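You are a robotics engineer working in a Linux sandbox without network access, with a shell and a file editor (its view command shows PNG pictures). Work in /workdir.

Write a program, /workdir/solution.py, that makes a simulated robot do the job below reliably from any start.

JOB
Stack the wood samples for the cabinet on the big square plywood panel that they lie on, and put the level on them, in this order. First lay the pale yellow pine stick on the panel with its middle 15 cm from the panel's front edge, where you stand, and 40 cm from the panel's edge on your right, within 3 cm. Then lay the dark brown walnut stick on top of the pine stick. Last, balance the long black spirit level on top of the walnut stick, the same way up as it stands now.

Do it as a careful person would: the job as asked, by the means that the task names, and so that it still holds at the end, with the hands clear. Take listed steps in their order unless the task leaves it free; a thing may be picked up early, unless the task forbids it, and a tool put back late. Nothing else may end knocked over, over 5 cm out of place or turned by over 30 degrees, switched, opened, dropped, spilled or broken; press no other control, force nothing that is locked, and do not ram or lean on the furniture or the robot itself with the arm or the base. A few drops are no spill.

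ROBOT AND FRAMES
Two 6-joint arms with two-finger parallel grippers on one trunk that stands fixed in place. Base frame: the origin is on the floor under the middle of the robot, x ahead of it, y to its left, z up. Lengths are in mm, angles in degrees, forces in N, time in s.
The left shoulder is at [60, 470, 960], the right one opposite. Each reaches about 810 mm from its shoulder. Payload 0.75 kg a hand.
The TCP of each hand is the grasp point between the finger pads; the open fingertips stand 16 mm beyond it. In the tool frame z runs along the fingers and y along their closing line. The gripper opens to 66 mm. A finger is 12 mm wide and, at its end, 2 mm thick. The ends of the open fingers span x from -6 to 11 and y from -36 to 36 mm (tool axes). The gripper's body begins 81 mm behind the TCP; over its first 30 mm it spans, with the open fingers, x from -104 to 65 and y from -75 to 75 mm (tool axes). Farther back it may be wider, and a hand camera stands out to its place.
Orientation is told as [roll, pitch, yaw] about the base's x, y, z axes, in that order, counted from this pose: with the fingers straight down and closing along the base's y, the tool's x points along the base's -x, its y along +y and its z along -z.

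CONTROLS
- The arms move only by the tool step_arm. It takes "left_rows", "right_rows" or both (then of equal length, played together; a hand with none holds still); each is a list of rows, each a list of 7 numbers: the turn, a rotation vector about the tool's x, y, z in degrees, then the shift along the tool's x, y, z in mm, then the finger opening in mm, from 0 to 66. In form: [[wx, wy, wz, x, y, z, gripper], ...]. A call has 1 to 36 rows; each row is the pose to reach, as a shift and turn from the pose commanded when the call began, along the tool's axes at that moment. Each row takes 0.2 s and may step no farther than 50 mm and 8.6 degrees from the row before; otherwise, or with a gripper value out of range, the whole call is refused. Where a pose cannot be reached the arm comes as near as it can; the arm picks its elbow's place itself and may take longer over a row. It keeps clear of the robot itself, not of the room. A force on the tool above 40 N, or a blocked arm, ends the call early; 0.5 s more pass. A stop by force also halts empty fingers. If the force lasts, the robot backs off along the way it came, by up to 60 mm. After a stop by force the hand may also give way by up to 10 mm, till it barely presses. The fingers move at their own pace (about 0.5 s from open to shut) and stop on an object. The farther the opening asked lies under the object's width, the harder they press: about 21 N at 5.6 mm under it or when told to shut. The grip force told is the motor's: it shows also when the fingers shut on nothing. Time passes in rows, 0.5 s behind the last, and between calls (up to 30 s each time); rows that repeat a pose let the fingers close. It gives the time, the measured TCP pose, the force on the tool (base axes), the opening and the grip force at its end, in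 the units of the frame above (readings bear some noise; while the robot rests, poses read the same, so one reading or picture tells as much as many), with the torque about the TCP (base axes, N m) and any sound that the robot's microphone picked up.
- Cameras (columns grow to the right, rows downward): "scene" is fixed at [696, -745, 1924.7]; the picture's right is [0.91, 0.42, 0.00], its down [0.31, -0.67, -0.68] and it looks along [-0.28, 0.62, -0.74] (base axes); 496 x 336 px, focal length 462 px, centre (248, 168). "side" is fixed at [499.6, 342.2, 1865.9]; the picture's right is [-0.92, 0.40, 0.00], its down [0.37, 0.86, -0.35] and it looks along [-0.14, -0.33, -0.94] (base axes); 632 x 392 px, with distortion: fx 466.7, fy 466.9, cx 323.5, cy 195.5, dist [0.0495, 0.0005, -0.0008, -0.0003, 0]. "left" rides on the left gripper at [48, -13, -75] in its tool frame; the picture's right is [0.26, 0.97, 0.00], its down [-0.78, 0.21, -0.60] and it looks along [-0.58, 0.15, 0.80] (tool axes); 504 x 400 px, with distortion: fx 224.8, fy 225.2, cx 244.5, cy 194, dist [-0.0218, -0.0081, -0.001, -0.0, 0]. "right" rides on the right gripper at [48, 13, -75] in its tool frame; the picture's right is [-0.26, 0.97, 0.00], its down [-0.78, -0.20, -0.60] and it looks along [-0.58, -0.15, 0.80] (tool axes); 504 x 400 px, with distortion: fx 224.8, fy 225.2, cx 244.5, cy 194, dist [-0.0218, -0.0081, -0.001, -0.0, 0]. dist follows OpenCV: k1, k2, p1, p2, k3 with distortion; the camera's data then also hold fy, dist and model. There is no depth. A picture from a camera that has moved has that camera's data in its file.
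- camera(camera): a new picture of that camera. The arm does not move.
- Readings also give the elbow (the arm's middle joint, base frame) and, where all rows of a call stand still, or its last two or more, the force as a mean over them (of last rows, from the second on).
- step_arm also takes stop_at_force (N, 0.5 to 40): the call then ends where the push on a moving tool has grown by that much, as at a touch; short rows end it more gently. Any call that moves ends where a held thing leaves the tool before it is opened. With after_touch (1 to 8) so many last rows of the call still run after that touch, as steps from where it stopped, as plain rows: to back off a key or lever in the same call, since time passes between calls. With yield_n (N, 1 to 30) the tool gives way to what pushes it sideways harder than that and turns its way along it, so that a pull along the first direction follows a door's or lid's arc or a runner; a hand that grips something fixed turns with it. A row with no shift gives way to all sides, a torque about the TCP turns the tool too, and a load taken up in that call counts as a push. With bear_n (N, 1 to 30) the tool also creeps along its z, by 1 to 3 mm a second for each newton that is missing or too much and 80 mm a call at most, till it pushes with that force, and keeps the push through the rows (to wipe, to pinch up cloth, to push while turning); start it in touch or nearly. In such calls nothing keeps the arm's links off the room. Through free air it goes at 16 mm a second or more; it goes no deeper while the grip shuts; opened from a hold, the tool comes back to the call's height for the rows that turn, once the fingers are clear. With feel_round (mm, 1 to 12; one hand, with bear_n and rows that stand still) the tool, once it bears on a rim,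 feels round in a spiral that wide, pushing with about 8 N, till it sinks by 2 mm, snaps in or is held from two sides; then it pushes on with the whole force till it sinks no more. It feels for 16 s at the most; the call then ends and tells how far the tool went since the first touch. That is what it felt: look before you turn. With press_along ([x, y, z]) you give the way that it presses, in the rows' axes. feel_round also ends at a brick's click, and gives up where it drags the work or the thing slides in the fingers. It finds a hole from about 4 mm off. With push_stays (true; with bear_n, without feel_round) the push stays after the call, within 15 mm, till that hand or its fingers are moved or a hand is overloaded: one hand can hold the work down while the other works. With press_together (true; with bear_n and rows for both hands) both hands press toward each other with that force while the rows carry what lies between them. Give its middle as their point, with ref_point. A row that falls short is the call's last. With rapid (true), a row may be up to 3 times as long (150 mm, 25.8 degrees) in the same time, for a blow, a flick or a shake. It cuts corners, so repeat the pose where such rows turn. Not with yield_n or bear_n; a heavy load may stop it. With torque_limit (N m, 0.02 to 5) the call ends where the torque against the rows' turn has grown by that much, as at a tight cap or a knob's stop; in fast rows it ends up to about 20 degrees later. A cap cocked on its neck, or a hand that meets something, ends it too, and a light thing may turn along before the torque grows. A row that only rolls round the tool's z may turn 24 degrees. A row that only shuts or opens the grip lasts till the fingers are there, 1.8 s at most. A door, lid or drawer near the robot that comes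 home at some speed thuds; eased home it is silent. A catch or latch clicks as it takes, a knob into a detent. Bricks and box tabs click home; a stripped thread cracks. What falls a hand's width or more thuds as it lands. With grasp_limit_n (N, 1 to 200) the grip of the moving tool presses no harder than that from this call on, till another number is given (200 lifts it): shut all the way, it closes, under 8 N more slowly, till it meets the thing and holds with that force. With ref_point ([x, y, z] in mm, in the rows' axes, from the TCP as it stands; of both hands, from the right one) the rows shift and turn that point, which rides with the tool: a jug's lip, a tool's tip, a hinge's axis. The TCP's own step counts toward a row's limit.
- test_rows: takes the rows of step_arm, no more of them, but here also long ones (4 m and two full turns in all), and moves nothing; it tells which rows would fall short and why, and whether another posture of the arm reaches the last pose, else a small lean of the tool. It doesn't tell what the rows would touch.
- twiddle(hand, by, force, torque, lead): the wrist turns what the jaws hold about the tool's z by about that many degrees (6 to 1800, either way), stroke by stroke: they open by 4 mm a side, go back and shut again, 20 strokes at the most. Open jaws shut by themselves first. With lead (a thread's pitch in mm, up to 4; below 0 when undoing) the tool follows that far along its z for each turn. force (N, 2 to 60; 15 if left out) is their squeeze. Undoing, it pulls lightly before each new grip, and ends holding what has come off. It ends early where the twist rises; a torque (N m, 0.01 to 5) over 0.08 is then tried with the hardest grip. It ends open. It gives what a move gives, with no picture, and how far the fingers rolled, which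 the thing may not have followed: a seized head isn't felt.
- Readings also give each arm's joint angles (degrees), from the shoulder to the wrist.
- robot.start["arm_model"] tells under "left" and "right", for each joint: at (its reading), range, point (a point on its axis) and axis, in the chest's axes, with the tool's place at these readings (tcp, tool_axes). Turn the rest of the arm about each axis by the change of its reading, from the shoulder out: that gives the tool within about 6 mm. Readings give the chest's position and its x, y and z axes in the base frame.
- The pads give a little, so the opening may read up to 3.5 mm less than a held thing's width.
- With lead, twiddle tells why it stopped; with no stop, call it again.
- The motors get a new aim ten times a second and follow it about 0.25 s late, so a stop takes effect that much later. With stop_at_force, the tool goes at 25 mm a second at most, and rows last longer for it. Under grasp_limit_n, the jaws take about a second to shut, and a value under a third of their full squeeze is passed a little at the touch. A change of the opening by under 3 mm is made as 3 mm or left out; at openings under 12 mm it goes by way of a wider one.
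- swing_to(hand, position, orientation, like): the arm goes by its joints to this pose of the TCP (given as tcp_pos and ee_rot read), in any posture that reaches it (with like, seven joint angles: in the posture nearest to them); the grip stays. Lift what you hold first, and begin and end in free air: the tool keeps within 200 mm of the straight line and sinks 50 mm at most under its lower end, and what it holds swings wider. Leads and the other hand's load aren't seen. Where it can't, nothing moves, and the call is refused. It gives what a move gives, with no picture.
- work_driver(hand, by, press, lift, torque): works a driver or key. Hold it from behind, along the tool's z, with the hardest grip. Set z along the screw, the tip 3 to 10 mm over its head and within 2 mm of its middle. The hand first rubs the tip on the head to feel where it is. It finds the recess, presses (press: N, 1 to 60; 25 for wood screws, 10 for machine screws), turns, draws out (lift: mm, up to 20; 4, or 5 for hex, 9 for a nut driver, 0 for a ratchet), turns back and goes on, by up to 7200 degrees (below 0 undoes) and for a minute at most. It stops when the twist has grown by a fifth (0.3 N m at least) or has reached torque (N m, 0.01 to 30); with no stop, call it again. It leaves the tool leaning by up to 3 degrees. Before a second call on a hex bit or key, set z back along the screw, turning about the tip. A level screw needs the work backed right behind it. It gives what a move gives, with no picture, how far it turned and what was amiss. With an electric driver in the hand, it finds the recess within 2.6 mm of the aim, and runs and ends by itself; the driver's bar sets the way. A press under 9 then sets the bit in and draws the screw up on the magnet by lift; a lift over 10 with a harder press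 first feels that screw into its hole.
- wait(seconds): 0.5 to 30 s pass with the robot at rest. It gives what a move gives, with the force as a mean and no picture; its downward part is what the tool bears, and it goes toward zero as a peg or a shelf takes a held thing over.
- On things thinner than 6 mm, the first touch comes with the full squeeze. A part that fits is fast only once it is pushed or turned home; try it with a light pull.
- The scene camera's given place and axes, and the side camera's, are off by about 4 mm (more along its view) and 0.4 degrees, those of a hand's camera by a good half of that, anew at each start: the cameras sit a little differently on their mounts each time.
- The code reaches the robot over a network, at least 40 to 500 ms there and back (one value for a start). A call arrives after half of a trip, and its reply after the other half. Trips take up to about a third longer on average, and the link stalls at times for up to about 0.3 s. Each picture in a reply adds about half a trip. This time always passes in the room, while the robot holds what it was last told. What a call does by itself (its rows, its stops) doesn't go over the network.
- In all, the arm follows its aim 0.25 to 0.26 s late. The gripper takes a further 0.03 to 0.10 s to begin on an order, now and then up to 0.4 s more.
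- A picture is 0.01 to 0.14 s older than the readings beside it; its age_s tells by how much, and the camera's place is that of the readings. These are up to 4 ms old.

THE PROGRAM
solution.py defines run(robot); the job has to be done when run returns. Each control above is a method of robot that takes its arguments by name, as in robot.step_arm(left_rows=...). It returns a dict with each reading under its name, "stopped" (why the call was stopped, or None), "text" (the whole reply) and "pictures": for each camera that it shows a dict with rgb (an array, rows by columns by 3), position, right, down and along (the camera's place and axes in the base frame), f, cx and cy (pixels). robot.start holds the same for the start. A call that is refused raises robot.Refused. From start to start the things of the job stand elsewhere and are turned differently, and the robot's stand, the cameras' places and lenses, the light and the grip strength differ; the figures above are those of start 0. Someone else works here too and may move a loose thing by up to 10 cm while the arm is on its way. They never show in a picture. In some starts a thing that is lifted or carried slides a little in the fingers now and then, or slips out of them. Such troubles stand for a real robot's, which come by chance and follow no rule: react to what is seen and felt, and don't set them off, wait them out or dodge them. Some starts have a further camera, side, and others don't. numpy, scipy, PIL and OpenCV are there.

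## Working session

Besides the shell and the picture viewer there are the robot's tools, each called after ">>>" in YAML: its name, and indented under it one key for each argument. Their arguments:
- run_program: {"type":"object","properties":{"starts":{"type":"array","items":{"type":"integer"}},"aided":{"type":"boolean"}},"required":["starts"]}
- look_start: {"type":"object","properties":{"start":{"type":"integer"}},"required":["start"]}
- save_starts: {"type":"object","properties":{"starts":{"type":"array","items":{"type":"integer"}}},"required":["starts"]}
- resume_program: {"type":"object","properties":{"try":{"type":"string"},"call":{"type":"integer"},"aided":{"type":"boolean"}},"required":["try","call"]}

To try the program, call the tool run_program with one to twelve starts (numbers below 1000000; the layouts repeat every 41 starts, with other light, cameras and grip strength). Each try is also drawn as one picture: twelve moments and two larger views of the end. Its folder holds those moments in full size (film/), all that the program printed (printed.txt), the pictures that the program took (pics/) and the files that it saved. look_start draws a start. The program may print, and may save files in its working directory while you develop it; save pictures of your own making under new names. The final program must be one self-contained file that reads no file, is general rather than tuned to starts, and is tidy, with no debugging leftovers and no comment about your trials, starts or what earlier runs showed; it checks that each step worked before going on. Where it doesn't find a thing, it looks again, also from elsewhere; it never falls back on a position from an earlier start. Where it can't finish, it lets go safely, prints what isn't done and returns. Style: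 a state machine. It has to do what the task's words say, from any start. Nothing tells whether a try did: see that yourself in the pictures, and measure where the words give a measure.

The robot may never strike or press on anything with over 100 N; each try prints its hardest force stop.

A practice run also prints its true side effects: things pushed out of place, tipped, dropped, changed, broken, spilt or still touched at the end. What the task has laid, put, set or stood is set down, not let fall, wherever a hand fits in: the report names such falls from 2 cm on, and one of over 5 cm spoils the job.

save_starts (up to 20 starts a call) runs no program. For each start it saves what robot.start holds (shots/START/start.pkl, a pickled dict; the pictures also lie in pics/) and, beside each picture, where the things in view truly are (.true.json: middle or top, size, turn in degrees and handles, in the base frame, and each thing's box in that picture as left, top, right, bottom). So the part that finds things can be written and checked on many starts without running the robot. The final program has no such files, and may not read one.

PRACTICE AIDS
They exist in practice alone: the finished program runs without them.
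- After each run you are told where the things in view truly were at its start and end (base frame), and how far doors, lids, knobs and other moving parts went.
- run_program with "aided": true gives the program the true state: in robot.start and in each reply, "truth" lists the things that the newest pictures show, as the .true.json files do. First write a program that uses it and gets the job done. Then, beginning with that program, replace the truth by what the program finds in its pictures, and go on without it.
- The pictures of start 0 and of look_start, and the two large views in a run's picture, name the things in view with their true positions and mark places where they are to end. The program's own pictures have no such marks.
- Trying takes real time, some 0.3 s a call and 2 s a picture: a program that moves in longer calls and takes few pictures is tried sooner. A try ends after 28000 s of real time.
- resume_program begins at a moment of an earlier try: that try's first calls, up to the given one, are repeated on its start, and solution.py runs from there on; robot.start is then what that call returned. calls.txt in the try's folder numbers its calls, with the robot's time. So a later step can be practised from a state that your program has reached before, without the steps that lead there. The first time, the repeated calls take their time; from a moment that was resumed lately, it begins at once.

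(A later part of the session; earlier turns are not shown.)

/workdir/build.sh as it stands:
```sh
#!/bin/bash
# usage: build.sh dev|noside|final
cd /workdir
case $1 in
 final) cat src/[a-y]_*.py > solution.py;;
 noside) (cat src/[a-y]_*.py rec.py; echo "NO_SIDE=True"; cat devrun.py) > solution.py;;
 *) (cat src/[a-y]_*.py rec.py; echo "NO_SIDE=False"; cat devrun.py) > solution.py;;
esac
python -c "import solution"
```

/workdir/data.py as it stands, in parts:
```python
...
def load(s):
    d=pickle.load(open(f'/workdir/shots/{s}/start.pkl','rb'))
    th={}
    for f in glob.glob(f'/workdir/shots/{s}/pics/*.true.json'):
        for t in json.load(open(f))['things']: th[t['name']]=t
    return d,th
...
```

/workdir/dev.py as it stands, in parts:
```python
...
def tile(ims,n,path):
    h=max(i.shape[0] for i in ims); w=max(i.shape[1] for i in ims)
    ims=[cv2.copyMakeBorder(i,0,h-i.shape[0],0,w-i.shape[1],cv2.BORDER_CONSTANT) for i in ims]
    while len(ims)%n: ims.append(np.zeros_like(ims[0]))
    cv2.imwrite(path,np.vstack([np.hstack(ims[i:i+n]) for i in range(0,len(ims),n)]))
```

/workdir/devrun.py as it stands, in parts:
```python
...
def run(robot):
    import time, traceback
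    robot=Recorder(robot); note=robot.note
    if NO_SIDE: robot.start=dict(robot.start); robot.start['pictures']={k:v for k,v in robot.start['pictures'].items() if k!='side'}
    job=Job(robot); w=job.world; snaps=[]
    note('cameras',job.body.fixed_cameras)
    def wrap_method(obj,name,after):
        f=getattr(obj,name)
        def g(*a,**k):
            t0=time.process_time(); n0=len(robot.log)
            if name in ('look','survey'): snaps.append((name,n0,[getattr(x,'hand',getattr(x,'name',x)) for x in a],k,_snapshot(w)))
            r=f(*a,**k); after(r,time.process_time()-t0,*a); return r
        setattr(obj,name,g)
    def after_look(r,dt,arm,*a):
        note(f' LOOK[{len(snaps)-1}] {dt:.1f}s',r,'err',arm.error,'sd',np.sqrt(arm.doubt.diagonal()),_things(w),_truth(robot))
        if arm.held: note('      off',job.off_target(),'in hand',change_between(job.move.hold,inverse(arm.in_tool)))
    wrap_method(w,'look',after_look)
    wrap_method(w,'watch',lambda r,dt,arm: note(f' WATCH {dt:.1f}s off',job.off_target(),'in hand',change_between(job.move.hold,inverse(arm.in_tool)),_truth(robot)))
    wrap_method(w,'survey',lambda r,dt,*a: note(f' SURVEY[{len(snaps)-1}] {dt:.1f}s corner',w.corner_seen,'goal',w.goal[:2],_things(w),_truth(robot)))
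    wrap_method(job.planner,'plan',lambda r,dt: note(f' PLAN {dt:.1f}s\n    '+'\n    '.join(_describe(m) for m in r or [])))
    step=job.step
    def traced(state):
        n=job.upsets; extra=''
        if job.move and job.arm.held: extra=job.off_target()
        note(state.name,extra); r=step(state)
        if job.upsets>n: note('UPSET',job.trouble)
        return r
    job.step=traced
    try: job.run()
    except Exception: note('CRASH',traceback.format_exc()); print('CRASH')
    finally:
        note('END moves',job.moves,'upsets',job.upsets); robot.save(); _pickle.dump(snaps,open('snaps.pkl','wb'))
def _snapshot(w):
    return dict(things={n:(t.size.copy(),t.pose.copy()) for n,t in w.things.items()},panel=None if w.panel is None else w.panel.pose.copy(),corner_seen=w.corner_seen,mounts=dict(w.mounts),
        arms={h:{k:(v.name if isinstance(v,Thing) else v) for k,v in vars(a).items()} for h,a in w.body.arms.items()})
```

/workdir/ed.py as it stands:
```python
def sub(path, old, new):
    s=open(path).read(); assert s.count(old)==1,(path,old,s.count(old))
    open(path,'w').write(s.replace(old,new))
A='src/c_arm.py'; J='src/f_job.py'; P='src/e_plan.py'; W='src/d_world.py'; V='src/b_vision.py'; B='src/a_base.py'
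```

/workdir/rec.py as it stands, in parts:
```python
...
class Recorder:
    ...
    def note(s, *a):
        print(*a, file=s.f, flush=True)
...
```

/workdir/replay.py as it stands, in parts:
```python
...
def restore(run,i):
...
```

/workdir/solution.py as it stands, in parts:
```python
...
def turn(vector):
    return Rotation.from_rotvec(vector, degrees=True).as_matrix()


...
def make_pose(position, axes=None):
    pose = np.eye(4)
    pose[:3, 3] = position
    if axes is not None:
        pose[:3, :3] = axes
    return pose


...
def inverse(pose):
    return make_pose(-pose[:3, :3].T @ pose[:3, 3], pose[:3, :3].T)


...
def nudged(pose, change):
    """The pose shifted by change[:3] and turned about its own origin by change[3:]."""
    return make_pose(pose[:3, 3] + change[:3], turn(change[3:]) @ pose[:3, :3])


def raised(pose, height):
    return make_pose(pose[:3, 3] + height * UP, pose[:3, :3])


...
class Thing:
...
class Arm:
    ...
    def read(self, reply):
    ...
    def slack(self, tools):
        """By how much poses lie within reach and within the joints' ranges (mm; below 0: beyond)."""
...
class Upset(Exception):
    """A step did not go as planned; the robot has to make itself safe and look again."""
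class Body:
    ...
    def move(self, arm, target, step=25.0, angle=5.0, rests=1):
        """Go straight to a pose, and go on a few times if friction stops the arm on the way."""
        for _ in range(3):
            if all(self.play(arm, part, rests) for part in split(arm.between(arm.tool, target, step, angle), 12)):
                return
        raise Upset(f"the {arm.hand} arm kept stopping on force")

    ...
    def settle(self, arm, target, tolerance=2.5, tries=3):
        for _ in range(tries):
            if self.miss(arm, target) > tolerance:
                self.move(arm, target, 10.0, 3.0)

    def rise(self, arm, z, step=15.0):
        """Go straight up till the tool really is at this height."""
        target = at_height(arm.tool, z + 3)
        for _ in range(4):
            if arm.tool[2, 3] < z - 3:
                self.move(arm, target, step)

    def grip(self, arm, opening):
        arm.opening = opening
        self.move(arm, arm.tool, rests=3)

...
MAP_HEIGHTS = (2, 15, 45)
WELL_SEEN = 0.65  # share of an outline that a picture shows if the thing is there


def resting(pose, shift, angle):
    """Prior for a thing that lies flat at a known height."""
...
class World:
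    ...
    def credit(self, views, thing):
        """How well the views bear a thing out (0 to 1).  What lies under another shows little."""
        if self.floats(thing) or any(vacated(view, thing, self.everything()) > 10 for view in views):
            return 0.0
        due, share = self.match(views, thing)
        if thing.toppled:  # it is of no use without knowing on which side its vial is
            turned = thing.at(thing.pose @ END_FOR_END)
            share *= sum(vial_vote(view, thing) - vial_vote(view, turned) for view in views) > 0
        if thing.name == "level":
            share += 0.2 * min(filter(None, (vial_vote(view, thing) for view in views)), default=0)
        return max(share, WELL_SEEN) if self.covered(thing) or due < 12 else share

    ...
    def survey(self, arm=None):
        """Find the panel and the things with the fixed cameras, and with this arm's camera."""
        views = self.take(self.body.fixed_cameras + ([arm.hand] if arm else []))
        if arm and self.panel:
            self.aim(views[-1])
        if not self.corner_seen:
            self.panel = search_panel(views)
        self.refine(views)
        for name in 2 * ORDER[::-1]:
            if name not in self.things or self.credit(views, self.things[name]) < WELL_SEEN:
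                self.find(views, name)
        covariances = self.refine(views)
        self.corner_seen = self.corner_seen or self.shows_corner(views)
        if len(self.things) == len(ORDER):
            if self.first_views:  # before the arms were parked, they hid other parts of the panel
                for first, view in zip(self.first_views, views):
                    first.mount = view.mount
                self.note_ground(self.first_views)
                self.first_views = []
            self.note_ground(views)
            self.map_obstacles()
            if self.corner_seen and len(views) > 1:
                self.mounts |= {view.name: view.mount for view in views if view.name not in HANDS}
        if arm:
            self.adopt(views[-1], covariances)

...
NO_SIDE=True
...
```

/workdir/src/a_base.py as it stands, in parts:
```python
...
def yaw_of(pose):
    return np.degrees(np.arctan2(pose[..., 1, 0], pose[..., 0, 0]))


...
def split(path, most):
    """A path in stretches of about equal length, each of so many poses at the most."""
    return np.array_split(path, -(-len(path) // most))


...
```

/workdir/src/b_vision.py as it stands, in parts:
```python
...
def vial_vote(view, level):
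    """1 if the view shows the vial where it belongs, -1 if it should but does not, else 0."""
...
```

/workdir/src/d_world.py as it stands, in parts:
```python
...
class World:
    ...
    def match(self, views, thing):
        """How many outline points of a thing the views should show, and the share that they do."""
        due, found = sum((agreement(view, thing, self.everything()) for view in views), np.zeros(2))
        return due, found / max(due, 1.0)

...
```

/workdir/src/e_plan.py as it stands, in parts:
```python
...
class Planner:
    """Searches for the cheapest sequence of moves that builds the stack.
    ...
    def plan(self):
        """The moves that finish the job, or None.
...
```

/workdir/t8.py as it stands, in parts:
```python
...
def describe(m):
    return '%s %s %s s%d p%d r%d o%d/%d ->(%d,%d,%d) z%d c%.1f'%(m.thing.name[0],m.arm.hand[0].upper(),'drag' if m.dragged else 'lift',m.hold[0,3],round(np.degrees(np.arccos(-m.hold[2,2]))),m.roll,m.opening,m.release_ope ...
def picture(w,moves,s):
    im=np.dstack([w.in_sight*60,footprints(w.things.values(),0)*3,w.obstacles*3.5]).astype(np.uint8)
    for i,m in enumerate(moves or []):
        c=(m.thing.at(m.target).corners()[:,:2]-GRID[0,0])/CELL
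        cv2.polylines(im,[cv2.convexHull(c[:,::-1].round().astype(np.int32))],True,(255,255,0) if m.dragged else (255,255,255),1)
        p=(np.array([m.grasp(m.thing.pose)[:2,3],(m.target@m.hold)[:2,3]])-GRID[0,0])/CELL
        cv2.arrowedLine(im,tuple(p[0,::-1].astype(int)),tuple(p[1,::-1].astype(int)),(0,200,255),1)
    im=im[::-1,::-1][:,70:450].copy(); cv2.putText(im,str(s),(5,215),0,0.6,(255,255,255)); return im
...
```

```bash
cd /workdir && export OMP_NUM_THREADS=1; sed -i "s/m.roll,m.opening/round(turn_of(m.lean[:3,:3])[0]),m.opening/; s/'drag' if m.dragged else 'lift'/'RIGHT%+d'%m.vial_side if m.vial_side else 'drag' if m.dragged else 'lift'/" t8.py; cat > t27.py <<'EOF'
"""survey of a snapshot with the level forgotten, then plan"""
from replay import *
from t8 import describe,picture
import time
ims=[]
for spec in sys.argv[1:]:
    run,i=spec.split(':')
    w,go,T,name=restore(run,int(i)); w.things.pop('level',None)
    cr=w.credit
    def credit(views,t):
        c=cr(views,t)
        if t.name=='level': print('   ',t.size,t.middle,round(float(yaw_of(t.pose))),'credit %.2f'%c,[vial_vote(v,t) for v in views],'share %.2f'%w.match(views,t)[1])
        return c
    w.credit=credit
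    t0=time.time(); go(); print(spec,'%.1fs'%(time.time()-t0),{n:(t.middle,t.size[1],round(float(yaw_of(t.pose)),1)) for n,t in w.things.items()},T['level'].middle)
    if w.complete:
        P=Planner(w); t0=time.time(); moves=P.plan(); print('%.1fs'%(time.time()-t0),[describe(m) for m in moves or []])
        ims.append(cv2.resize(picture(w,moves,0),None,fx=2,fy=2,interpolation=0))
if ims: tile(ims,2,'v/a.png')
EOF
python t27.py 017_start66:19 017_start69:19 017_start69:48 017_start66:16
```

```text
    [472.  24.  46.] [ 595.4 -149.8 1031. ] 76 credit 0.00 [np.float32(-1.0)] share 0.74
    [472.  24.  46.] [ 595.2 -141.4 1001. ] 76 credit 0.00 [np.float32(-1.0)] share 0.71
    [472.  24.  46.] [ 580.3 -188.7  955. ] 76 credit 0.58 [np.float32(-1.0)] share 0.78
    [472.  24.  46.] [405.8 -78.7 955. ] 31 credit 0.00 [np.float32(-1.0)] share 0.00
    [472.  46.  24.] [ 588.8 -130.3 1020. ] 76 credit 0.00 [0] share 0.75
    [472.  46.  24.] [ 588.9 -130.3 1020. ] -104 credit 0.00 [0] share 0.77
    [472.  46.  24.] [ 573.5 -184.8  990. ] 76 credit 0.00 [0] share 0.90
    [472.  46.  24.] [ 573.5 -184.7  990. ] -104 credit 0.00 [np.float32(1.0)] share 0.92
    [472.  46.  24.] [ 564.5 -208.   944. ] 76 credit 0.00 [0] share 0.98
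    [472.  46.  24.] [ 564.4 -208.2  944. ] -104 credit 1.18 [np.float32(1.0)] share 0.98
    [472.  46.  24.] [ 564.4 -208.2  944. ] -104 credit 1.18 [np.float32(1.0)] share 0.98
017_start66:19 5.6s {'walnut': (array([405.8, -78.7, 993.2]), np.float64(32.0), 31.3), 'pine': (array([406.2, -80.4, 954.9]), np.float64(39.0), 30.9), 'level': (array([ 564.4, -208.2,  944. ]), np.float64(46.0), -103.6)} [ 563. -207.  944.]
0.1s ['l R RIGHT-1 s-206 p0 r18 o66/66 ->(564,-208,76) z0 c1.3']
    [472.  24.  46.] [ 714.8  -44.3 1031. ] 85 credit 0.00 [np.float32(-1.0)] share 0.71
    [472.  24.  46.] [ 715.1  -44.3 1032. ] 85 credit 0.00 [np.float32(-1.0)] share 0.70
    [472.  24.  46.] [ 704.4  -51.6 1001. ] 85 credit 0.00 [np.float32(-1.0)] share 0.74
    [472.  24.  46.] [692.8 -17.7 955. ] 85 credit 0.63 [np.float32(-1.0)] share 0.83
    [472.  24.  46.] [446.3  12.1 955. ] -50 credit 0.00 [np.float32(-1.0)] share 0.00
    [472.  46.  24.] [ 704.6  -35.7 1020. ] 85 credit 0.00 [0] share 0.68
    [472.  46.  24.] [ 704.7  -34.6 1020. ] -95 credit 0.00 [np.float32(1.0)] share 0.70
    [472.  46.  24.] [ 705.   -35.7 1021. ] 85 credit 0.00 [0] share 0.68
    [472.  46.  24.] [ 705.1  -34.7 1021. ] -95 credit 0.00 [np.float32(1.0)] share 0.70
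    [472.  46.  24.] [694.5 -40.3 990. ] 85 credit 0.00 [0] share 0.77
    [472.  46.  24.] [694.5 -40.2 990. ] -95 credit 0.00 [np.float32(1.0)] share 0.77
    [472.  46.  24.] [681.8 -17.8 944. ] 85 credit 0.00 [0] share 0.93
    [472.  46.  24.] [681.9 -17.4 944. ] -95 credit 1.15 [np.float32(1.0)] share 0.95
    [472.  46.  24.] [681.9 -17.4 944. ] -95 credit 1.15 [np.float32(1.0)] share 0.95
017_start69:19 7.2s {'walnut': (array([446.2,  12.1, 993.3]), np.float64(32.0), -50.1), 'pine': (array([448.6,  12.6, 955. ]), np.float64(39.0), -50.5), 'level': (array([681.8, -17.4, 944. ]), np.float64(46.0), -95.4)} [683. -13. 944.]
0.9s []
    [472.  24.  46.] [ 728.2  -48.2 1031. ] 87 credit 0.00 [np.float32(-1.0)] share 0.74
    [472.  24.  46.] [ 728.5  -48.2 1032. ] 87 credit 0.00 [np.float32(-1.0)] share 0.76
    [472.  24.  46.] [ 719.9  -38.2 1001. ] 87 credit 0.00 [np.float32(-1.0)] share 0.78
    [472.  24.  46.] [707.4 -19.1 955. ] 87 credit 0.68 [np.float32(-1.0)] share 0.88
    [472.  24.  46.] [453.1  13.2 955. ] -72 credit 0.00 [np.float32(-1.0)] share 0.00
    [472.  46.  24.] [ 716.8  -58.8 1020. ] 87 credit 0.00 [0] share 0.77
    [472.  46.  24.] [ 716.8  -58.8 1020. ] -93 credit 0.00 [0] share 0.82
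    [472.  46.  24.] [ 719.   -15.3 1021. ] 87 credit 0.00 [0] share 0.77
    [472.  46.  24.] [ 719.   -15.3 1021. ] -93 credit 0.00 [np.float32(1.0)] share 0.79
    [472.  46.  24.] [709.9 -17.1 990. ] 87 credit 0.00 [0] share 0.83
    [472.  46.  24.] [709.9 -17.2 990. ] -93 credit 0.00 [np.float32(1.0)] share 0.79
    [472.  46.  24.] [696.4 -19.5 944. ] 87 credit 0.00 [0] share 0.95
    [472.  46.  24.] [696.5 -19.1 944. ] -93 credit 1.15 [np.float32(1.0)] share 0.95
    [472.  46.  24.] [696.5 -19.1 944. ] -93 credit 1.15 [np.float32(1.0)] share 0.95
017_start69:48 5.6s {'walnut': (array([453.1,  13.2, 993.4]), np.float64(32.0), -71.9), 'pine': (array([457.7,  10.9, 955.2]), np.float64(39.0), -70.6), 'level': (array([696.5, -19.1, 944. ]), np.float64(46.0), -92.5)} [698. -15. 944.]
0.5s []
    [472.  24.  46.] [ 550.2 -162.4 1031. ] 76 credit 0.00 [np.float32(1.0)] share 0.89
    [472.  24.  46.] [ 542.9 -177.1 1001. ] 76 credit 0.00 [np.float32(1.0)] share 0.91
    [472.  24.  46.] [ 531.6 -200.3  955. ] 76 credit 1.10 [np.float32(1.0)] share 0.90
    [472.  24.  46.] [405.6 -78.6 955. ] 31 credit 0.00 [np.float32(-1.0)] share 0.05
    [472.  46.  24.] [ 544.1 -141.3 1020. ] 76 credit 0.00 [0] share 0.72
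    [472.  46.  24.] [ 539.5 -159.8 1020. ] -104 credit 0.00 [0] share 0.83
    [472.  46.  24.] [ 532.2 -174.7  990. ] 76 credit 0.00 [0] share 0.83
    [472.  46.  24.] [ 532.2 -174.7  990. ] -104 credit 0.00 [0] share 0.81
    [472.  46.  24.] [ 520.9 -197.5  944. ] 76 credit 0.00 [0] share 0.78
    [472.  46.  24.] [ 521.  -197.6  944. ] -104 credit 0.00 [0] share 0.80
    [472.  24.  46.] [ 531.6 -200.3  955. ] 76 credit 1.10 [np.float32(1.0)] share 0.90
017_start66:16 3.3s {'walnut': (array([405.8, -78.8, 993.2]), np.float64(32.0), 31.3), 'pine': (array([406.1, -80.5, 954.9]), np.float64(39.0), 31.0), 'level': (array([ 531.6, -200.3,  955. ]), np.float64(24.0), 76.2)} [ 530. -199.  955.]
0.8s ['l R lift s0 p24 r0 o54/54 ->(405,-78,31) z118 c1.3']
```

```bash
cd /workdir && python - <<'EOF'
from ed import *
sub(W,'''            if name not in self.things or self.credit(views, self.things[name]) < WELL_SEEN:
''','''            enough = WELL_SEEN + VIAL_WORTH * (name == "level")
            if name not in self.things or self.credit(views, self.things[name]) < enough:
''')
sub(W,'''share += 0.2 * min(filter''','''share += VIAL_WORTH * min(filter''')
sub(W,'''is there

''','''is there
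VIAL_WORTH = 0.2  # what a vial in its place adds to that

''')
D='devrun.py'
sub(D,'''    if NO_SIDE: robot.start''','''    now=robot.start
    if RESUME: robot.start=_pickle.load(open(f'/workdir/runs/{RESUME[0]}/log.pkl','rb'))[0][2]; robot.log[0]=('start',{},robot.start)
    if NO_SIDE: robot.start''')
sub(D,'''    note('cameras',job.body.fixed_cameras)
''','''    note('cameras',job.body.fixed_cameras)
    if RESUME:
        S=_pickle.load(open(f'/workdir/runs/{RESUME[0]}/snaps.pkl','rb'))[RESUME[1]][4]
        w.things={nm:Thing(nm,sz.copy(),p.copy()) for nm,(sz,p) in S['things'].items()}
        w.panel=Thing('panel',np.zeros(3),S['panel'].copy()); w.corner_seen=S['corner_seen']; w.mounts=dict(S['mounts'])
        for h,d in S['arms'].items():
            for kk in ('error','doubt','checked_at','opening'): setattr(job.body.arms[h],kk,d[kk])
            job.body.arms[h].read(now)
    rng=np.random.default_rng(int(abs(robot.start['left_tcp_pos'][0]*10+robot.start['pictures']['scene']['position'][0]*100)))
    if 'topple' in TESTS:
        lift=job.lift; did=[]
        def lift2():
            arm,thing=job.arm,job.move.thing
            if thing.name!='level' or did or thing.toppled: return lift()
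            did.append(1); p=raised(thing.pose,6); it=inverse(arm.in_tool)
            opts=[p@make_pose(np.zeros(3),turn([s*42,0,0])) for s in rng.permutation([1,-1])]
            opts=[o for o in opts if arm.slack(o@it)>0] or [max(opts,key=lambda o:arm.slack(o@it))]
            note('TEST topple'); job.body.move(arm,opts[0]@it,10,4); job.body.settle(arm,opts[0]@it); arm.held=None
            job.body.grip(arm,66); job.body.move(arm,opts[0]@raised(it,60),15); job.body.rise(arm,1050); job.body.grip(arm,0)
            raise Upset('test: toppled')
        job.lift=lift2
    if 'shift' in TESTS:
        app=job.approach; did2=[]
        def app2():
            if len(did2)<3 and rng.random()<0.5:
                t=job.move.thing; d=rng.uniform(15,100); a=rng.uniform(0,6.28); did2.append(1)
                t.pose=nudged(t.pose,np.array([d*np.cos(a),d*np.sin(a),0,0,0,rng.uniform(-15,15)])); note('TEST shift',t.name,round(d))
            return app()
        job.approach=app2
''')
open('build.sh','w').write('''#!/bin/bash
# usage: build.sh dev|noside|final [tests] [resume tuple]
cd /workdir
case $1 in
 final) cat src/[a-y]_*.py > solution.py;;
 *) (cat src/[a-y]_*.py rec.py; echo "NO_SIDE=$([ $1 = noside ] && echo True || echo False)"; echo "TESTS='$2'"; echo "RESUME=${3:-None}"; cat devrun.py) > solution.py;;
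esac
python -c "import solution"
''')
EOF
./build.sh noside "" "('017_start66',19)"; sed -n 135,139p runs/017_start66/calls.txt
```

```text
135 189.0 s step_arm
136 191.3 s step_arm
137 193.5 s step_arm
138 193.7 s camera
139 200.7 s step_arm
```

>>> resume_program:
  try: "017_start66"
  call: 137
  aided: true

```text
start 66: the program ran to its end; ended at 890 s after 354 calls; force stops 13, the hardest at 46 N; side effects: level tipped; picture: runs/018_start66/film.png
truly, at the start (base frame, mm): pine offcut middle [321.0, 44.0, 955.0], turned -90.0 degrees; square plywood panel middle [1014.0, 289.0, 926.0], turned -89.0 degrees; walnut offcut middle [372.0, -189.0, 947.0], turned 4.0 degrees; spirit level middle [580.0, -57.0, 955.0], turned 100.0 degrees; tape measure middle [450.0, 280.0, 965.0], turned -90.0 degrees
truly, at the end (base frame, mm): pine offcut middle [407.0, -78.0, 955.0], turned -59.0 degrees; square plywood panel middle [1014.0, 289.0, 926.0], turned -89.0 degrees; walnut offcut middle [406.0, -77.0, 993.0], turned 31.0 degrees; spirit level middle [572.0, -189.0, 944.0], turned 68.0 degrees; tape measure middle [450.0, 280.0, 965.0], turned -90.0 degrees
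Not done: the level does not rest on the walnut stick. The last trouble was that the fingers did not get round the level.
```

```bash
cd /workdir; ls; ls runs | tail -20; cat runs/018_start66/trace.txt | head -150
```

```text
_mod.py
bench.py
build.sh
colstat.py
data.py
dev.py
devrun.py
dump.py
dump2.py
ed.py
exp1.py
exp2.py
exp3.py
gaps.py
lib0.py
mont.py
pics
plot.py
reach.py
rec.py
replay.py
runs
seg.py
shots
solution.py
src
src_bak017
start0
summ.py
t1.py
t10.py
t11.py
t12.py
t13.py
t14.py
t15.py
t16.py
t17.py
t18.py
t19.py
t2.py
t20.py
t21.py
t22.py
t23.py
t24.py
t25.py
t26.py
t27.py
t3.py
t4.py
t5.py
t6.py
t7.py
t8.py
t9.py
v
014_start57
014_start58
014_start59
014_start60
014_start61
014_start62
014_start63
014_start64
015_start59
016_start59
017_start57
017_start59
017_start62
017_start65
017_start66
017_start67
017_start68
017_start69
017_start70
018_start66
cameras ['scene']
SURVEY 
 SURVEY[0] 3.1s corner True goal [404.3 -83.4] w(406,-79,993|31.3) p(406,-80,955|31.0) l(564,-208,944|-103.6)  TRUTH p(407,-78,955|31.0 t0.0) w(406,-77,993|31.0 t0.0) l(563,-207,944|76.0 t90.0)
PLAN 
 PLAN 0.1s
    level R RIGHT-1 s-206 p0 r18 o66/66 (564,-208,76)->(564,-208,76) z0 c1.3
APPROACH 
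   #2 t200 r n13 g66 [491.2, -417.6, 1082.7] [18.5, -1.6, 76.3] F [-28.0, -2.7, -14.7] w 65.9 0.0   
   #3 t202 r n4 g66 [529.1, -410.8, 1035.7] [18.7, -1.7, 76.7] F [-30.9, -2.9, -10.5] w 65.9 0.0   
 LOOK[1] 0.3s [] err [-1.1 -4.3  4.5 -3.0  0.2 -1.2] sd [0.9 0.8 1.6 0.3 0.2 0.2] w(405,-79,993|31.3) p(406,-80,955|31.1) l(564,-208,944|76.4)  TRUTH p(407,-78,955|31.0 t0.0) w(406,-77,993|31.0 t0.0) l(563,-207,944|76.0 t90.0)
   #6 t204 r n5 g66 [530.4, -407.5, 961.2] [20.3, -2.6, 77.8] F [32.0, 2.4, 3.8] w 65.9 0.1   
   #7 t206 r n3 g66 [529.9, -406.7, 976.3] [18.4, -3.1, 77.8] F [27.6, 1.5, 2.6] w 65.9 0.0   
 LOOK[2] 0.2s [] err [-1.6 -4.8  6.2 -3.3 -0.1 -0.9] sd [1.6 0.5 0.8 0.1 0.3 0.3] w(406,-79,993|31.4) p(406,-80,955|31.1) l(564,-208,944|76.1)  TRUTH p(407,-78,955|31.0 t0.0) w(406,-77,993|31.0 t0.0) l(563,-207,944|76.0 t90.0)
GRASP 
   #9 t207 r n3 g66 [526.2, -405.5, 963.5] [18.8, -3.2, 77.3] F [29.8, 2.4, 4.6] w 65.9 0.0   
   #10 t209 r n4 g66 [523.8, -405.1, 958.6] [17.5, -3.5, 76.7] F [26.9, 0.8, 7.6] w 65.9 0.0   
   #11 t210 r n2 g66 [522.4, -404.8, 958.5] [17.4, -3.6, 76.9] F [25.5, 1.0, 12.1] w 65.9 0.0   
   #12 t211 r n2 g66 [520.7, -404.9, 958.7] [17.8, -3.6, 77.2] F [14.7, 0.1, 13.9] w 65.9 0.0   
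   #13 t212 r n2 g66 [520.5, -404.9, 958.8] [18.3, -3.4, 77.1] F [-14.6, -2.5, 8.6] w 65.9 0.0   
   #14 t214 r n4 g0 [520.3, -405.1, 957.1] [18.7, -3.3, 77.1] F [-1.8, -0.3, 12.7] w 50.3 31.8   
STAND_UP 
   #15 t215 r n2 g0 [520.4, -405.1, 957.5] [19.3, -3.2, 77.2] F [-19.4, -2.5, 3.9] w 50.3 32.2   
   #16 t217 r n6 g0 [517.2, -404.0, 955.2] [8.2, -2.7, 76.7] F [23.9, 1.9, 10.6] w 47.3 29.3   
   #17 t220 r n6 g0 [506.0, -401.0, 955.5] [-2.9, -2.7, 76.1] F [22.6, 2.9, -1.4] w 46.1 32.1   
   #18 t222 r n7 g0 [501.5, -399.1, 972.8] [-17.2, -3.0, 77.3] F [18.4, 2.9, -0.9] w 45.8 31.4   
   #19 t224 r n6 g0 [494.1, -397.1, 975.2] [-29.5, -2.9, 77.8] F [16.3, 4.3, -2.1] w 45.8 30.6   
   #20 t226 r n6 g0 [486.3, -397.0, 974.3] [-41.2, -2.4, 77.3] F [16.0, 5.0, -3.7] w 45.8 31.4   
   #21 t228 r n6 g0 [480.5, -394.3, 970.7] [-53.5, -3.4, 77.0] F [16.5, 4.9, -6.0] w 45.8 30.4   
   #22 t229 r n2 g0 [479.3, -394.2, 969.4] [-53.7, -3.5, 77.0] F [10.5, 4.3, -3.8] w 45.6 31.7   
   #23 t230 r n2 g0 [478.4, -394.2, 968.3] [-53.9, -3.8, 77.0] F [5.0, 2.9, 1.5] w 45.8 31.0   
   #24 t231 r n2 g0 [478.6, -394.5, 966.3] [-53.6, -4.1, 76.9] F [-8.8, -1.0, 0.4] w 45.6 30.7   
   #25 t234 r n4 g66 [478.9, -394.6, 966.7] [-53.7, -4.1, 77.0] F [1.5, 2.2, 1.5] w 65.5 0.1   
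   #26 t236 r n7 g66 [454.6, -384.7, 973.4] [-52.4, -2.9, 76.7] F [15.7, 5.3, -3.1] w 65.7 0.0   
SURVEY 
   #27 t238 r n8 g66 [449.8, -386.7, 1058.7] [-51.7, -2.2, 76.9] F [0.6, 0.5, -9.7] w 65.7 0.0   
   #28 t240 r n2 g66 [453.6, -384.7, 1068.3] [-52.5, -3.1, 76.7] F [-3.3, -1.5, -7.8] w 65.7 0.0   
   #29 t242 r n10 g66 [331.6, -495.9, 1106.1] [-21.8, -2.0, 36.5] F [2.4, 0.9, -9.3] w 65.7 0.1   
   #30 t245 r n9 g66 [217.8, -595.4, 1153.7] [3.6, -1.8, 0.5] F [-5.9, 6.3, -13.1] w 65.7 0.2   
 SURVEY[3] 3.9s corner True goal [404.3 -83.4] w(406,-79,993|31.3) p(406,-80,955|31.0) l(569,-203,944|-107.0)  TRUTH p(407,-78,955|31.0 t0.0) w(406,-77,993|31.0 t0.0) l(567,-203,944|73.0 t90.0)
PLAN 
 PLAN 0.0s
    level R RIGHT-1 s-206 p0 r18 o66/66 (568,-203,72)->(568,-203,72) z0 c1.2
APPROACH 
   #32 t252 r n13 g66 [493.8, -408.1, 1072.6] [19.5, -3.0, 73.8] F [-25.0, -2.1, -10.9] w 65.7 0.2   
   #33 t254 r n4 g66 [535.5, -403.8, 1030.6] [19.1, -3.0, 73.9] F [-31.1, -3.0, -10.9] w 65.7 0.1   
 LOOK[4] 0.5s [] err [-0.8 -3.7  6.1 -3.2  0.1 -1.1] sd [0.9 0.6 1.0 0.2 0.1 0.2] w(406,-79,993|31.3) p(406,-80,955|31.0) l(569,-203,944|73.0)  TRUTH p(407,-78,955|31.0 t0.0) w(406,-77,993|31.0 t0.0) l(567,-203,944|73.0 t90.0)
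   #36 t256 r n5 g66 [525.7, -401.5, 961.0] [20.2, -2.5, 73.9] F [30.0, 1.9, 6.7] w 65.7 0.0   
   #37 t258 r n3 g66 [522.2, -400.1, 970.5] [19.2, -3.0, 74.2] F [15.4, 0.8, -2.2] w 65.7 0.0   
   #38 t259 r n2 g66 [521.4, -399.2, 974.0] [19.0, -3.2, 74.2] F [9.8, 1.1, -5.0] w 65.7 0.1   
 LOOK[5] 0.3s [] err [-1.4 -4.7  6.0 -3.4 -0.0 -0.8] sd [1.6 0.7 0.8 0.2 0.3 0.3] w(406,-79,993|31.3) p(407,-80,955|31.0) l(569,-203,944|72.7)  TRUTH p(407,-78,955|31.0 t0.0) w(406,-77,993|31.0 t0.0) l(567,-203,944|73.0 t90.0)
GRASP 
   #40 t261 r n3 g66 [515.7, -398.4, 966.3] [18.6, -3.3, 73.5] F [28.9, 1.6, 3.7] w 65.7 0.1   
   #41 t263 r n5 g66 [514.7, -397.7, 959.2] [18.0, -3.5, 73.2] F [24.7, 0.9, 8.6] w 65.7 0.1   
   #42 t264 r n2 g66 [514.5, -397.7, 959.2] [18.0, -3.5, 73.2] F [-5.8, -2.2, -0.1] w 65.8 0.2   
   #43 t265 r n2 g66 [513.9, -396.0, 958.8] [18.0, -3.6, 73.4] F [19.7, -0.6, 17.5] w 65.5 0.0   
   #44 t266 r n2 g66 [513.7, -396.4, 958.7] [17.9, -3.8, 73.9] F [1.9, -0.1, 15.1] w 65.5 0.0   
   #45 t268 r n4 g0 [513.5, -396.4, 957.3] [18.2, -3.8, 73.9] F [-0.5, -1.1, 12.1] w 50.1 32.3   
STAND_UP 
   #46 t269 r n2 g0 [512.1, -395.9, 957.9] [19.1, -3.6, 73.8] F [-14.9, -1.9, 5.3] w 50.0 31.8   
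   #47 t271 r n6 g0 [509.0, -394.9, 955.5] [9.0, -2.3, 73.1] F [20.3, 2.6, 11.5] w 47.5 30.3   
   #48 t273 r n6 g0 [499.9, -393.6, 955.2] [-2.7, -2.2, 72.6] F [22.9, 3.0, -1.2] w 46.1 26.0   
   #49 t275 r n7 g0 [493.5, -391.6, 974.4] [-17.3, -3.2, 73.4] F [19.7, 2.5, -0.9] w 45.8 31.8   
   #50 t277 r n5 g0 [485.9, -388.7, 972.9] [-28.9, -3.1, 73.8] F [18.3, 3.7, -1.5] w 45.8 31.5   
   #51 t279 r n6 g0 [478.9, -385.3, 973.8] [-41.6, -2.4, 73.8] F [17.3, 5.9, -3.6] w 45.6 31.4   
   #52 t281 r n6 g0 [472.9, -383.2, 971.5] [-53.0, -3.0, 73.9] F [16.1, 6.5, -6.8] w 45.6 31.5   
   #53 t282 r n2 g0 [471.6, -384.0, 970.0] [-53.7, -3.3, 73.7] F [9.3, 3.5, -2.5] w 45.6 30.5   
   #54 t283 r n2 g0 [471.3, -383.3, 969.2] [-53.7, -4.1, 73.3] F [-2.9, -2.3, 0.4] w 45.6 31.1   
   #55 t284 r n3 g0 [471.5, -383.1, 964.8] [-53.3, -4.3, 72.8] F [-6.7, -4.4, 0.5] w 45.6 30.8   
   #56 t287 r n4 g66 [472.4, -383.4, 966.1] [-53.6, -4.2, 73.0] F [-1.1, -0.5, 1.6] w 65.2 0.1   
   #57 t289 r n7 g66 [447.0, -375.5, 972.0] [-51.9, -2.9, 72.9] F [14.7, 5.2, -3.8] w 65.7 0.1   
SURVEY 
   #58 t291 r n8 g66 [445.0, -374.3, 1059.3] [-51.3, -2.2, 73.2] F [1.3, 0.8, -9.6] w 65.7 0.1   
   #59 t292 r n2 g66 [446.5, -375.0, 1065.8] [-51.6, -2.7, 73.0] F [2.3, 1.1, -9.5] w 65.7 0.0   
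   #60 t295 r n9 g66 [332.7, -485.9, 1104.4] [-23.3, -2.5, 36.8] F [1.8, 0.9, -9.3] w 65.7 0.0   
   #61 t297 r n9 g66 [219.3, -594.2, 1150.3] [4.0, -1.6, 0.7] F [-5.7, 6.9, -12.3] w 65.7 0.1   
 SURVEY[6] 10.4s corner True goal [404.3 -83.3] w(406,-79,993|31.3) p(406,-80,955|31.0) l(581,-202,955|67.7)  TRUTH p(407,-78,955|31.0 t0.0) w(406,-77,993|31.0 t0.0) l(570,-198,944|67.0 t90.0)
PLAN 
 PLAN 1.4s
    level R lift s-18 p24 r0 o54/54 (581,-202,67)->(405,-78,31) z118 c1.5
APPROACH 
   #63 t311 r n8 g54 [394.6, -410.4, 1113.4] [3.2, -13.8, 33.5] F [-13.0, -2.8, -8.3] w 53.8 0.0   
   #64 t314 r n8 g54 [566.8, -214.5, 1076.7] [1.2, -26.7, 67.7] F [-28.0, -10.5, -13.7] w 53.8 0.0   
   #65 t315 r n3 g54 [575.6, -211.7, 1034.3] [1.0, -27.3, 68.7] F [6.8, 1.9, 7.5] w 53.8 0.0   
 LOOK[7] 0.4s [] err [-3.7 -7.6  5.7 -3.1 -0.5 -0.9] sd [1.7 2.3 3.0 0.8 0.6 0.3] w(406,-79,993|31.3) p(407,-80,955|30.9) l(581,-202,955|67.7)  TRUTH p(407,-78,955|31.0 t0.0) w(406,-77,993|31.0 t0.0) l(570,-198,944|67.0 t90.0)
   #68 t317 r n4 g54 [578.7, -211.8, 1001.4] [1.3, -27.0, 68.1] F [0.8, 0.7, 6.3] w 53.8 0.2   
 LOOK[8] 0.2s [] err [-3.1 -7.9  5.1 -3.1 -0.5 -0.8] sd [2.0 2.7 3.1 0.8 0.6 0.4] w(406,-79,993|31.3) p(406,-80,955|30.8) l(581,-202,955|67.6)  TRUTH p(407,-78,955|31.0 t0.0) w(406,-77,993|31.0 t0.0) l(570,-198,944|67.0 t90.0)
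GRASP 
   #70 t320 r n5 g54 [578.9, -211.6, 977.3] [2.0, -27.8, 67.1] F [14.8, 3.6, 21.6] w 54.2 1.0   
   #71 t322 r n7 g54 [580.0, -211.3, 977.4] [0.4, -29.2, 67.5] F [12.9, -1.1, 37.3] w 54.7 2.8   
   #72 t323 r n4 g54 [580.0, -210.9, 978.5] [0.4, -29.4, 67.4] F [2.9, 1.1, -0.5] w 53.8 0.3 stopped in row 2 (right hand): the force on the tool passed its limit at 40 N (the readings are from after the stop); the commanded pose is now the measured one  
UPSET the right arm stopped: stopped in row 2 (right hand): the force on the tool passed its limit at 40 N (the readings are from after the stop); the commanded pose is now the measured one
RECOVER 
   #73 t324 r n4 g54 [579.9, -211.0, 978.5] [0.4, -29.4, 67.4] F [2.4, 1.4, -0.7] w 53.8 0.0   
SURVEY 
   #74 t326 r n7 g54 [577.6, -212.0, 1070.4] [-0.1, -29.8, 67.7] F [-28.3, -9.8, -12.7] w 53.8 0.1   
   #75 t329 r n8 g54 [404.8, -400.4, 1101.5] [2.6, -14.6, 34.0] F [16.7, 3.0, 5.8] w 53.8 0.1   
   #76 t331 r n8 g54 [217.9, -591.9, 1147.9] [4.1, 0.1, 0.6] F [0.5, 2.3, -9.8] w 53.8 0.1   
 SURVEY[9] 6.7s corner True goal [404.2 -83.3] w(406,-79,993|31.3) p(406,-80,955|31.0) l(583,-201,955|67.7)  TRUTH p(407,-78,955|31.0 t0.0) w(406,-77,993|31.0 t0.0) l(572,-197,944|67.0 t90.0)
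PLAN 
 PLAN 0.7s
    level R lift s0 p34 r0 o54/54 (582,-200,67)->(405,-78,31) z118 c1.5
APPROACH 
   #78 t341 r n8 g54 [397.9, -396.4, 1117.5] [2.6, -17.8, 33.2] F [-12.5, -2.4, -8.1] w 53.8 0.1   
   #79 t343 r n9 g54 [587.9, -191.2, 1074.2] [1.8, -36.6, 67.6] F [-27.7, -10.3, -11.9] w 53.8 0.0   
   #80 t345 r n3 g54 [588.2, -190.5, 1014.9] [3.9, -35.1, 66.5] F [30.1, 10.7, 6.2] w 53.8 0.0   
 LOOK[10] 0.3s [] err [-4.3 -8.5  4.2 -3.2 -0.5 -0.5] sd [1.4 1.9 2.8 0.8 0.6 0.3] w(406,-79,993|31.3) p(407,-80,955|30.9) l(583,-201,955|67.7)  TRUTH p(407,-78,955|31.0 t0.0) w(406,-77,993|31.0 t0.0) l(572,-197,944|67.0 t90.0)
   #83 t347 r n2 g54 [587.6, -192.5, 1004.1] [2.1, -36.8, 67.2] F [27.2, 10.5, 3.2] w 53.8 0.0   
 LOOK[11] 0.2s [] err [-4.3 -8.9  4.1 -3.2 -0.4 -0.4] sd [1.6 2.1 2.9 0.8 0.6 0.3] w(406,-79,993|31.3) p(407,-80,955|30.9) l(582,-201,955|67.6)  TRUTH p(407,-78,955|31.0 t0.0) w(406,-77,993|31.0 t0.0) l(572,-197,944|67.0 t90.0)
GRASP 
   #85 t349 r n5 g54 [587.3, -193.7, 978.8] [1.4, -37.2, 66.9] F [23.8, 6.8, 4.9] w 53.8 0.3   
   #86 t351 r n6 g54 [588.4, -192.8, 979.0] [-0.1, -38.8, 67.5] F [16.5, 2.1, 15.5] w 53.8 0.8   
   #87 t352 r n4 g54 [588.7, -192.3, 978.7] [0.4, -38.3, 67.6] F [-20.9, -9.8, 12.6] w 53.8 0.1   
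   #88 t354 r n4 g54 [588.8, -192.2, 978.4] [0.5, -38.4, 67.5] F [-18.6, -10.6, 24.7] w 53.9 0.3   
   #89 t355 r n4 g54 [589.3, -191.6, 978.9] [1.0, -38.9, 66.9] F [3.6, 2.7, 1.1] w 53.8 0.4 stopped in row 3 (right hand): the force on the tool passed its limit at 40 N (the readings are from after the stop); the commanded pose is now the measured one  
UPSET the right arm stopped: stopped in row 3 (right hand): the force on the tool passed its limit at 40 N (the readings are from after the stop); the commanded pose is now the measured one
RECOVER 
   #90 t356 r n4 g54 [589.3, -191.6, 978.9] [1.0, -38.9, 66.9] F [3.9, 1.6, 1.6] w 53.8 0.0   
SURVEY 
   #91 t358 r n7 g54 [588.7, -192.3, 1064.5] [1.2, -38.5, 66.8] F [-14.5, -4.6, -9.4] w 53.8 0.0   
   #92 t361 r n8 g54 [408.3, -389.2, 1103.3] [2.9, -19.7, 33.4] F [13.6, 2.5, 4.5] w 53.8 0.0   
   #93 t363 r n8 g54 [219.5, -592.8, 1149.3] [4.1, -0.6, 0.5] F [-2.4, 3.8, -9.8] w 53.8 0.1   
 SURVEY[12] 12.0s corner True goal [404.3 -83.3] w(406,-79,993|31.3) p(406,-80,955|31.0) l(584,-200,955|67.7)  TRUTH p(407,-78,955|31.0 t0.0) w(406,-77,993|31.0 t0.0) l(573,-196,944|67.0 t90.0)
PLAN 
 PLAN 0.7s
    level R lift s0 p24 r0 o54/54 (583,-200,67)->(405,-78,31) z118 c1.5
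APPROACH 
   #95 t378 r n8 g54 [400.1, -395.9, 1111.9] [2.7, -13.1, 33.0] F [-13.1, -2.8, -7.7] w 53.8 0.0   
   #96 t381 r n8 g54 [557.3, -203.7, 1081.0] [1.8, -26.5, 67.6] F [-27.3, -10.7, -12.8] w 53.8 0.1   
   #97 t382 r n4 g54 [589.4, -190.1, 1031.9] [1.8, -26.5, 67.6] F [-28.1, -10.8, -9.5] w 53.8 0.1   
 LOOK[13] 0.5s [] err [-3.6 -7.9  4.8 -2.9 -0.4 -1.0] sd [1.4 1.8 3.0 0.8 0.6 0.3] w(406,-79,993|31.3) p(406,-81,955|30.9) l(584,-200,955|67.8)  TRUTH p(407,-78,955|31.0 t0.0) w(406,-77,993|31.0 t0.0) l(573,-196,944|67.0 t90.0)
   #100 t385 r n4 g54 [590.2, -189.8, 977.6] [3.0, -25.2, 67.6] F [28.8, 11.1, 3.8] w 53.8 0.0   
   #101 t386 r n4 g54 [585.5, -191.4, 1000.6] [1.8, -26.5, 67.9] F [33.8, 12.8, 6.7] w 53.8 0.0   
 LOOK[14] 0.3s [] err [-2.8 -8.3  4.3 -2.9 -0.5 -0.9] sd [1.8 2.3 3.0 0.9 0.6 0.4] w(406,-79,993|31.3) p(406,-80,955|30.9) l(583,-200,955|67.6)  TRUTH p(407,-78,955|31.0 t0.0) w(406,-77,993|31.0 t0.0) l(573,-196,944|67.0 t90.0)
GRASP 
   #103 t388 r n5 g54 [585.6, -192.2, 978.0] [0.8, -27.7, 68.2] F [24.5, 9.5, 10.5] w 53.8 0.6   
   #104 t390 r n7 g54 [587.2, -191.7, 978.1] [-0.1, -28.6, 68.0] F [15.5, 3.8, 20.4] w 54.0 1.7   
   #105 t392 r n4 g54 [587.2, -191.6, 977.9] [0.0, -28.5, 68.0] F [-24.0, -12.0, 18.5] w 54.0 0.2   
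   #106 t394 r n4 g54 [587.5, -190.9, 978.4] [0.2, -28.6, 68.0] F [5.6, 1.2, 2.6] w 53.8 0.4 stopped in row 4 (right hand): the force on the tool passed its limit at 40 N (the readings are from after the stop); the commanded pose is now the measured one  
   #107 t395 r n4 g54 [587.8, -190.9, 978.1] [0.0, -28.7, 68.0] F [2.4, -1.8, 15.4] w 53.9 1.0   
   #108 t397 r n4 g54 [587.8, -190.9, 977.9] [0.0, -28.8, 67.9] F [-2.1, -3.8, 26.4] w 53.8 0.7   
UPSET the fingers did not get round the level
RECOVER 
   #109 t398 r n4 g54 [587.7, -190.7, 977.8] [0.0, -28.8, 67.9] F [-1.7, -4.2, 27.6] w 53.8 0.5   
SURVEY 
   #110 t400 r n7 g54 [581.7, -193.8, 1005.9] [3.9, -23.8, 67.3] F [2.8, 1.8, -2.6] w 53.8 0.1   
   #111 t402 r n6 g54 [579.4, -193.2, 1063.1] [0.3, -27.9, 68.0] F [33.9, 13.2, 11.9] w 53.8 0.0   
   #112 t404 r n8 g54 [396.9, -392.7, 1111.1] [2.5, -15.9, 34.0] F [15.2, 2.3, 6.6] w 53.8 0.1   
   #113 t407 r n9 g54 [219.4, -591.1, 1144.0] [4.3, 0.1, 0.7] F [2.6, 0.3, -9.4] w 53.8 0.1   
 SURVEY[15] 7.8s corner True goal [404.3 -83.2] w(406,-79,993|31.3) p(406,-80,955|31.0) l(584,-200,955|67.7)  TRUTH p(407,-78,955|31.0 t0.0) w(406,-77,993|31.0 t0.0) l(573,-195,944|67.0 t90.0)
PLAN 
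```

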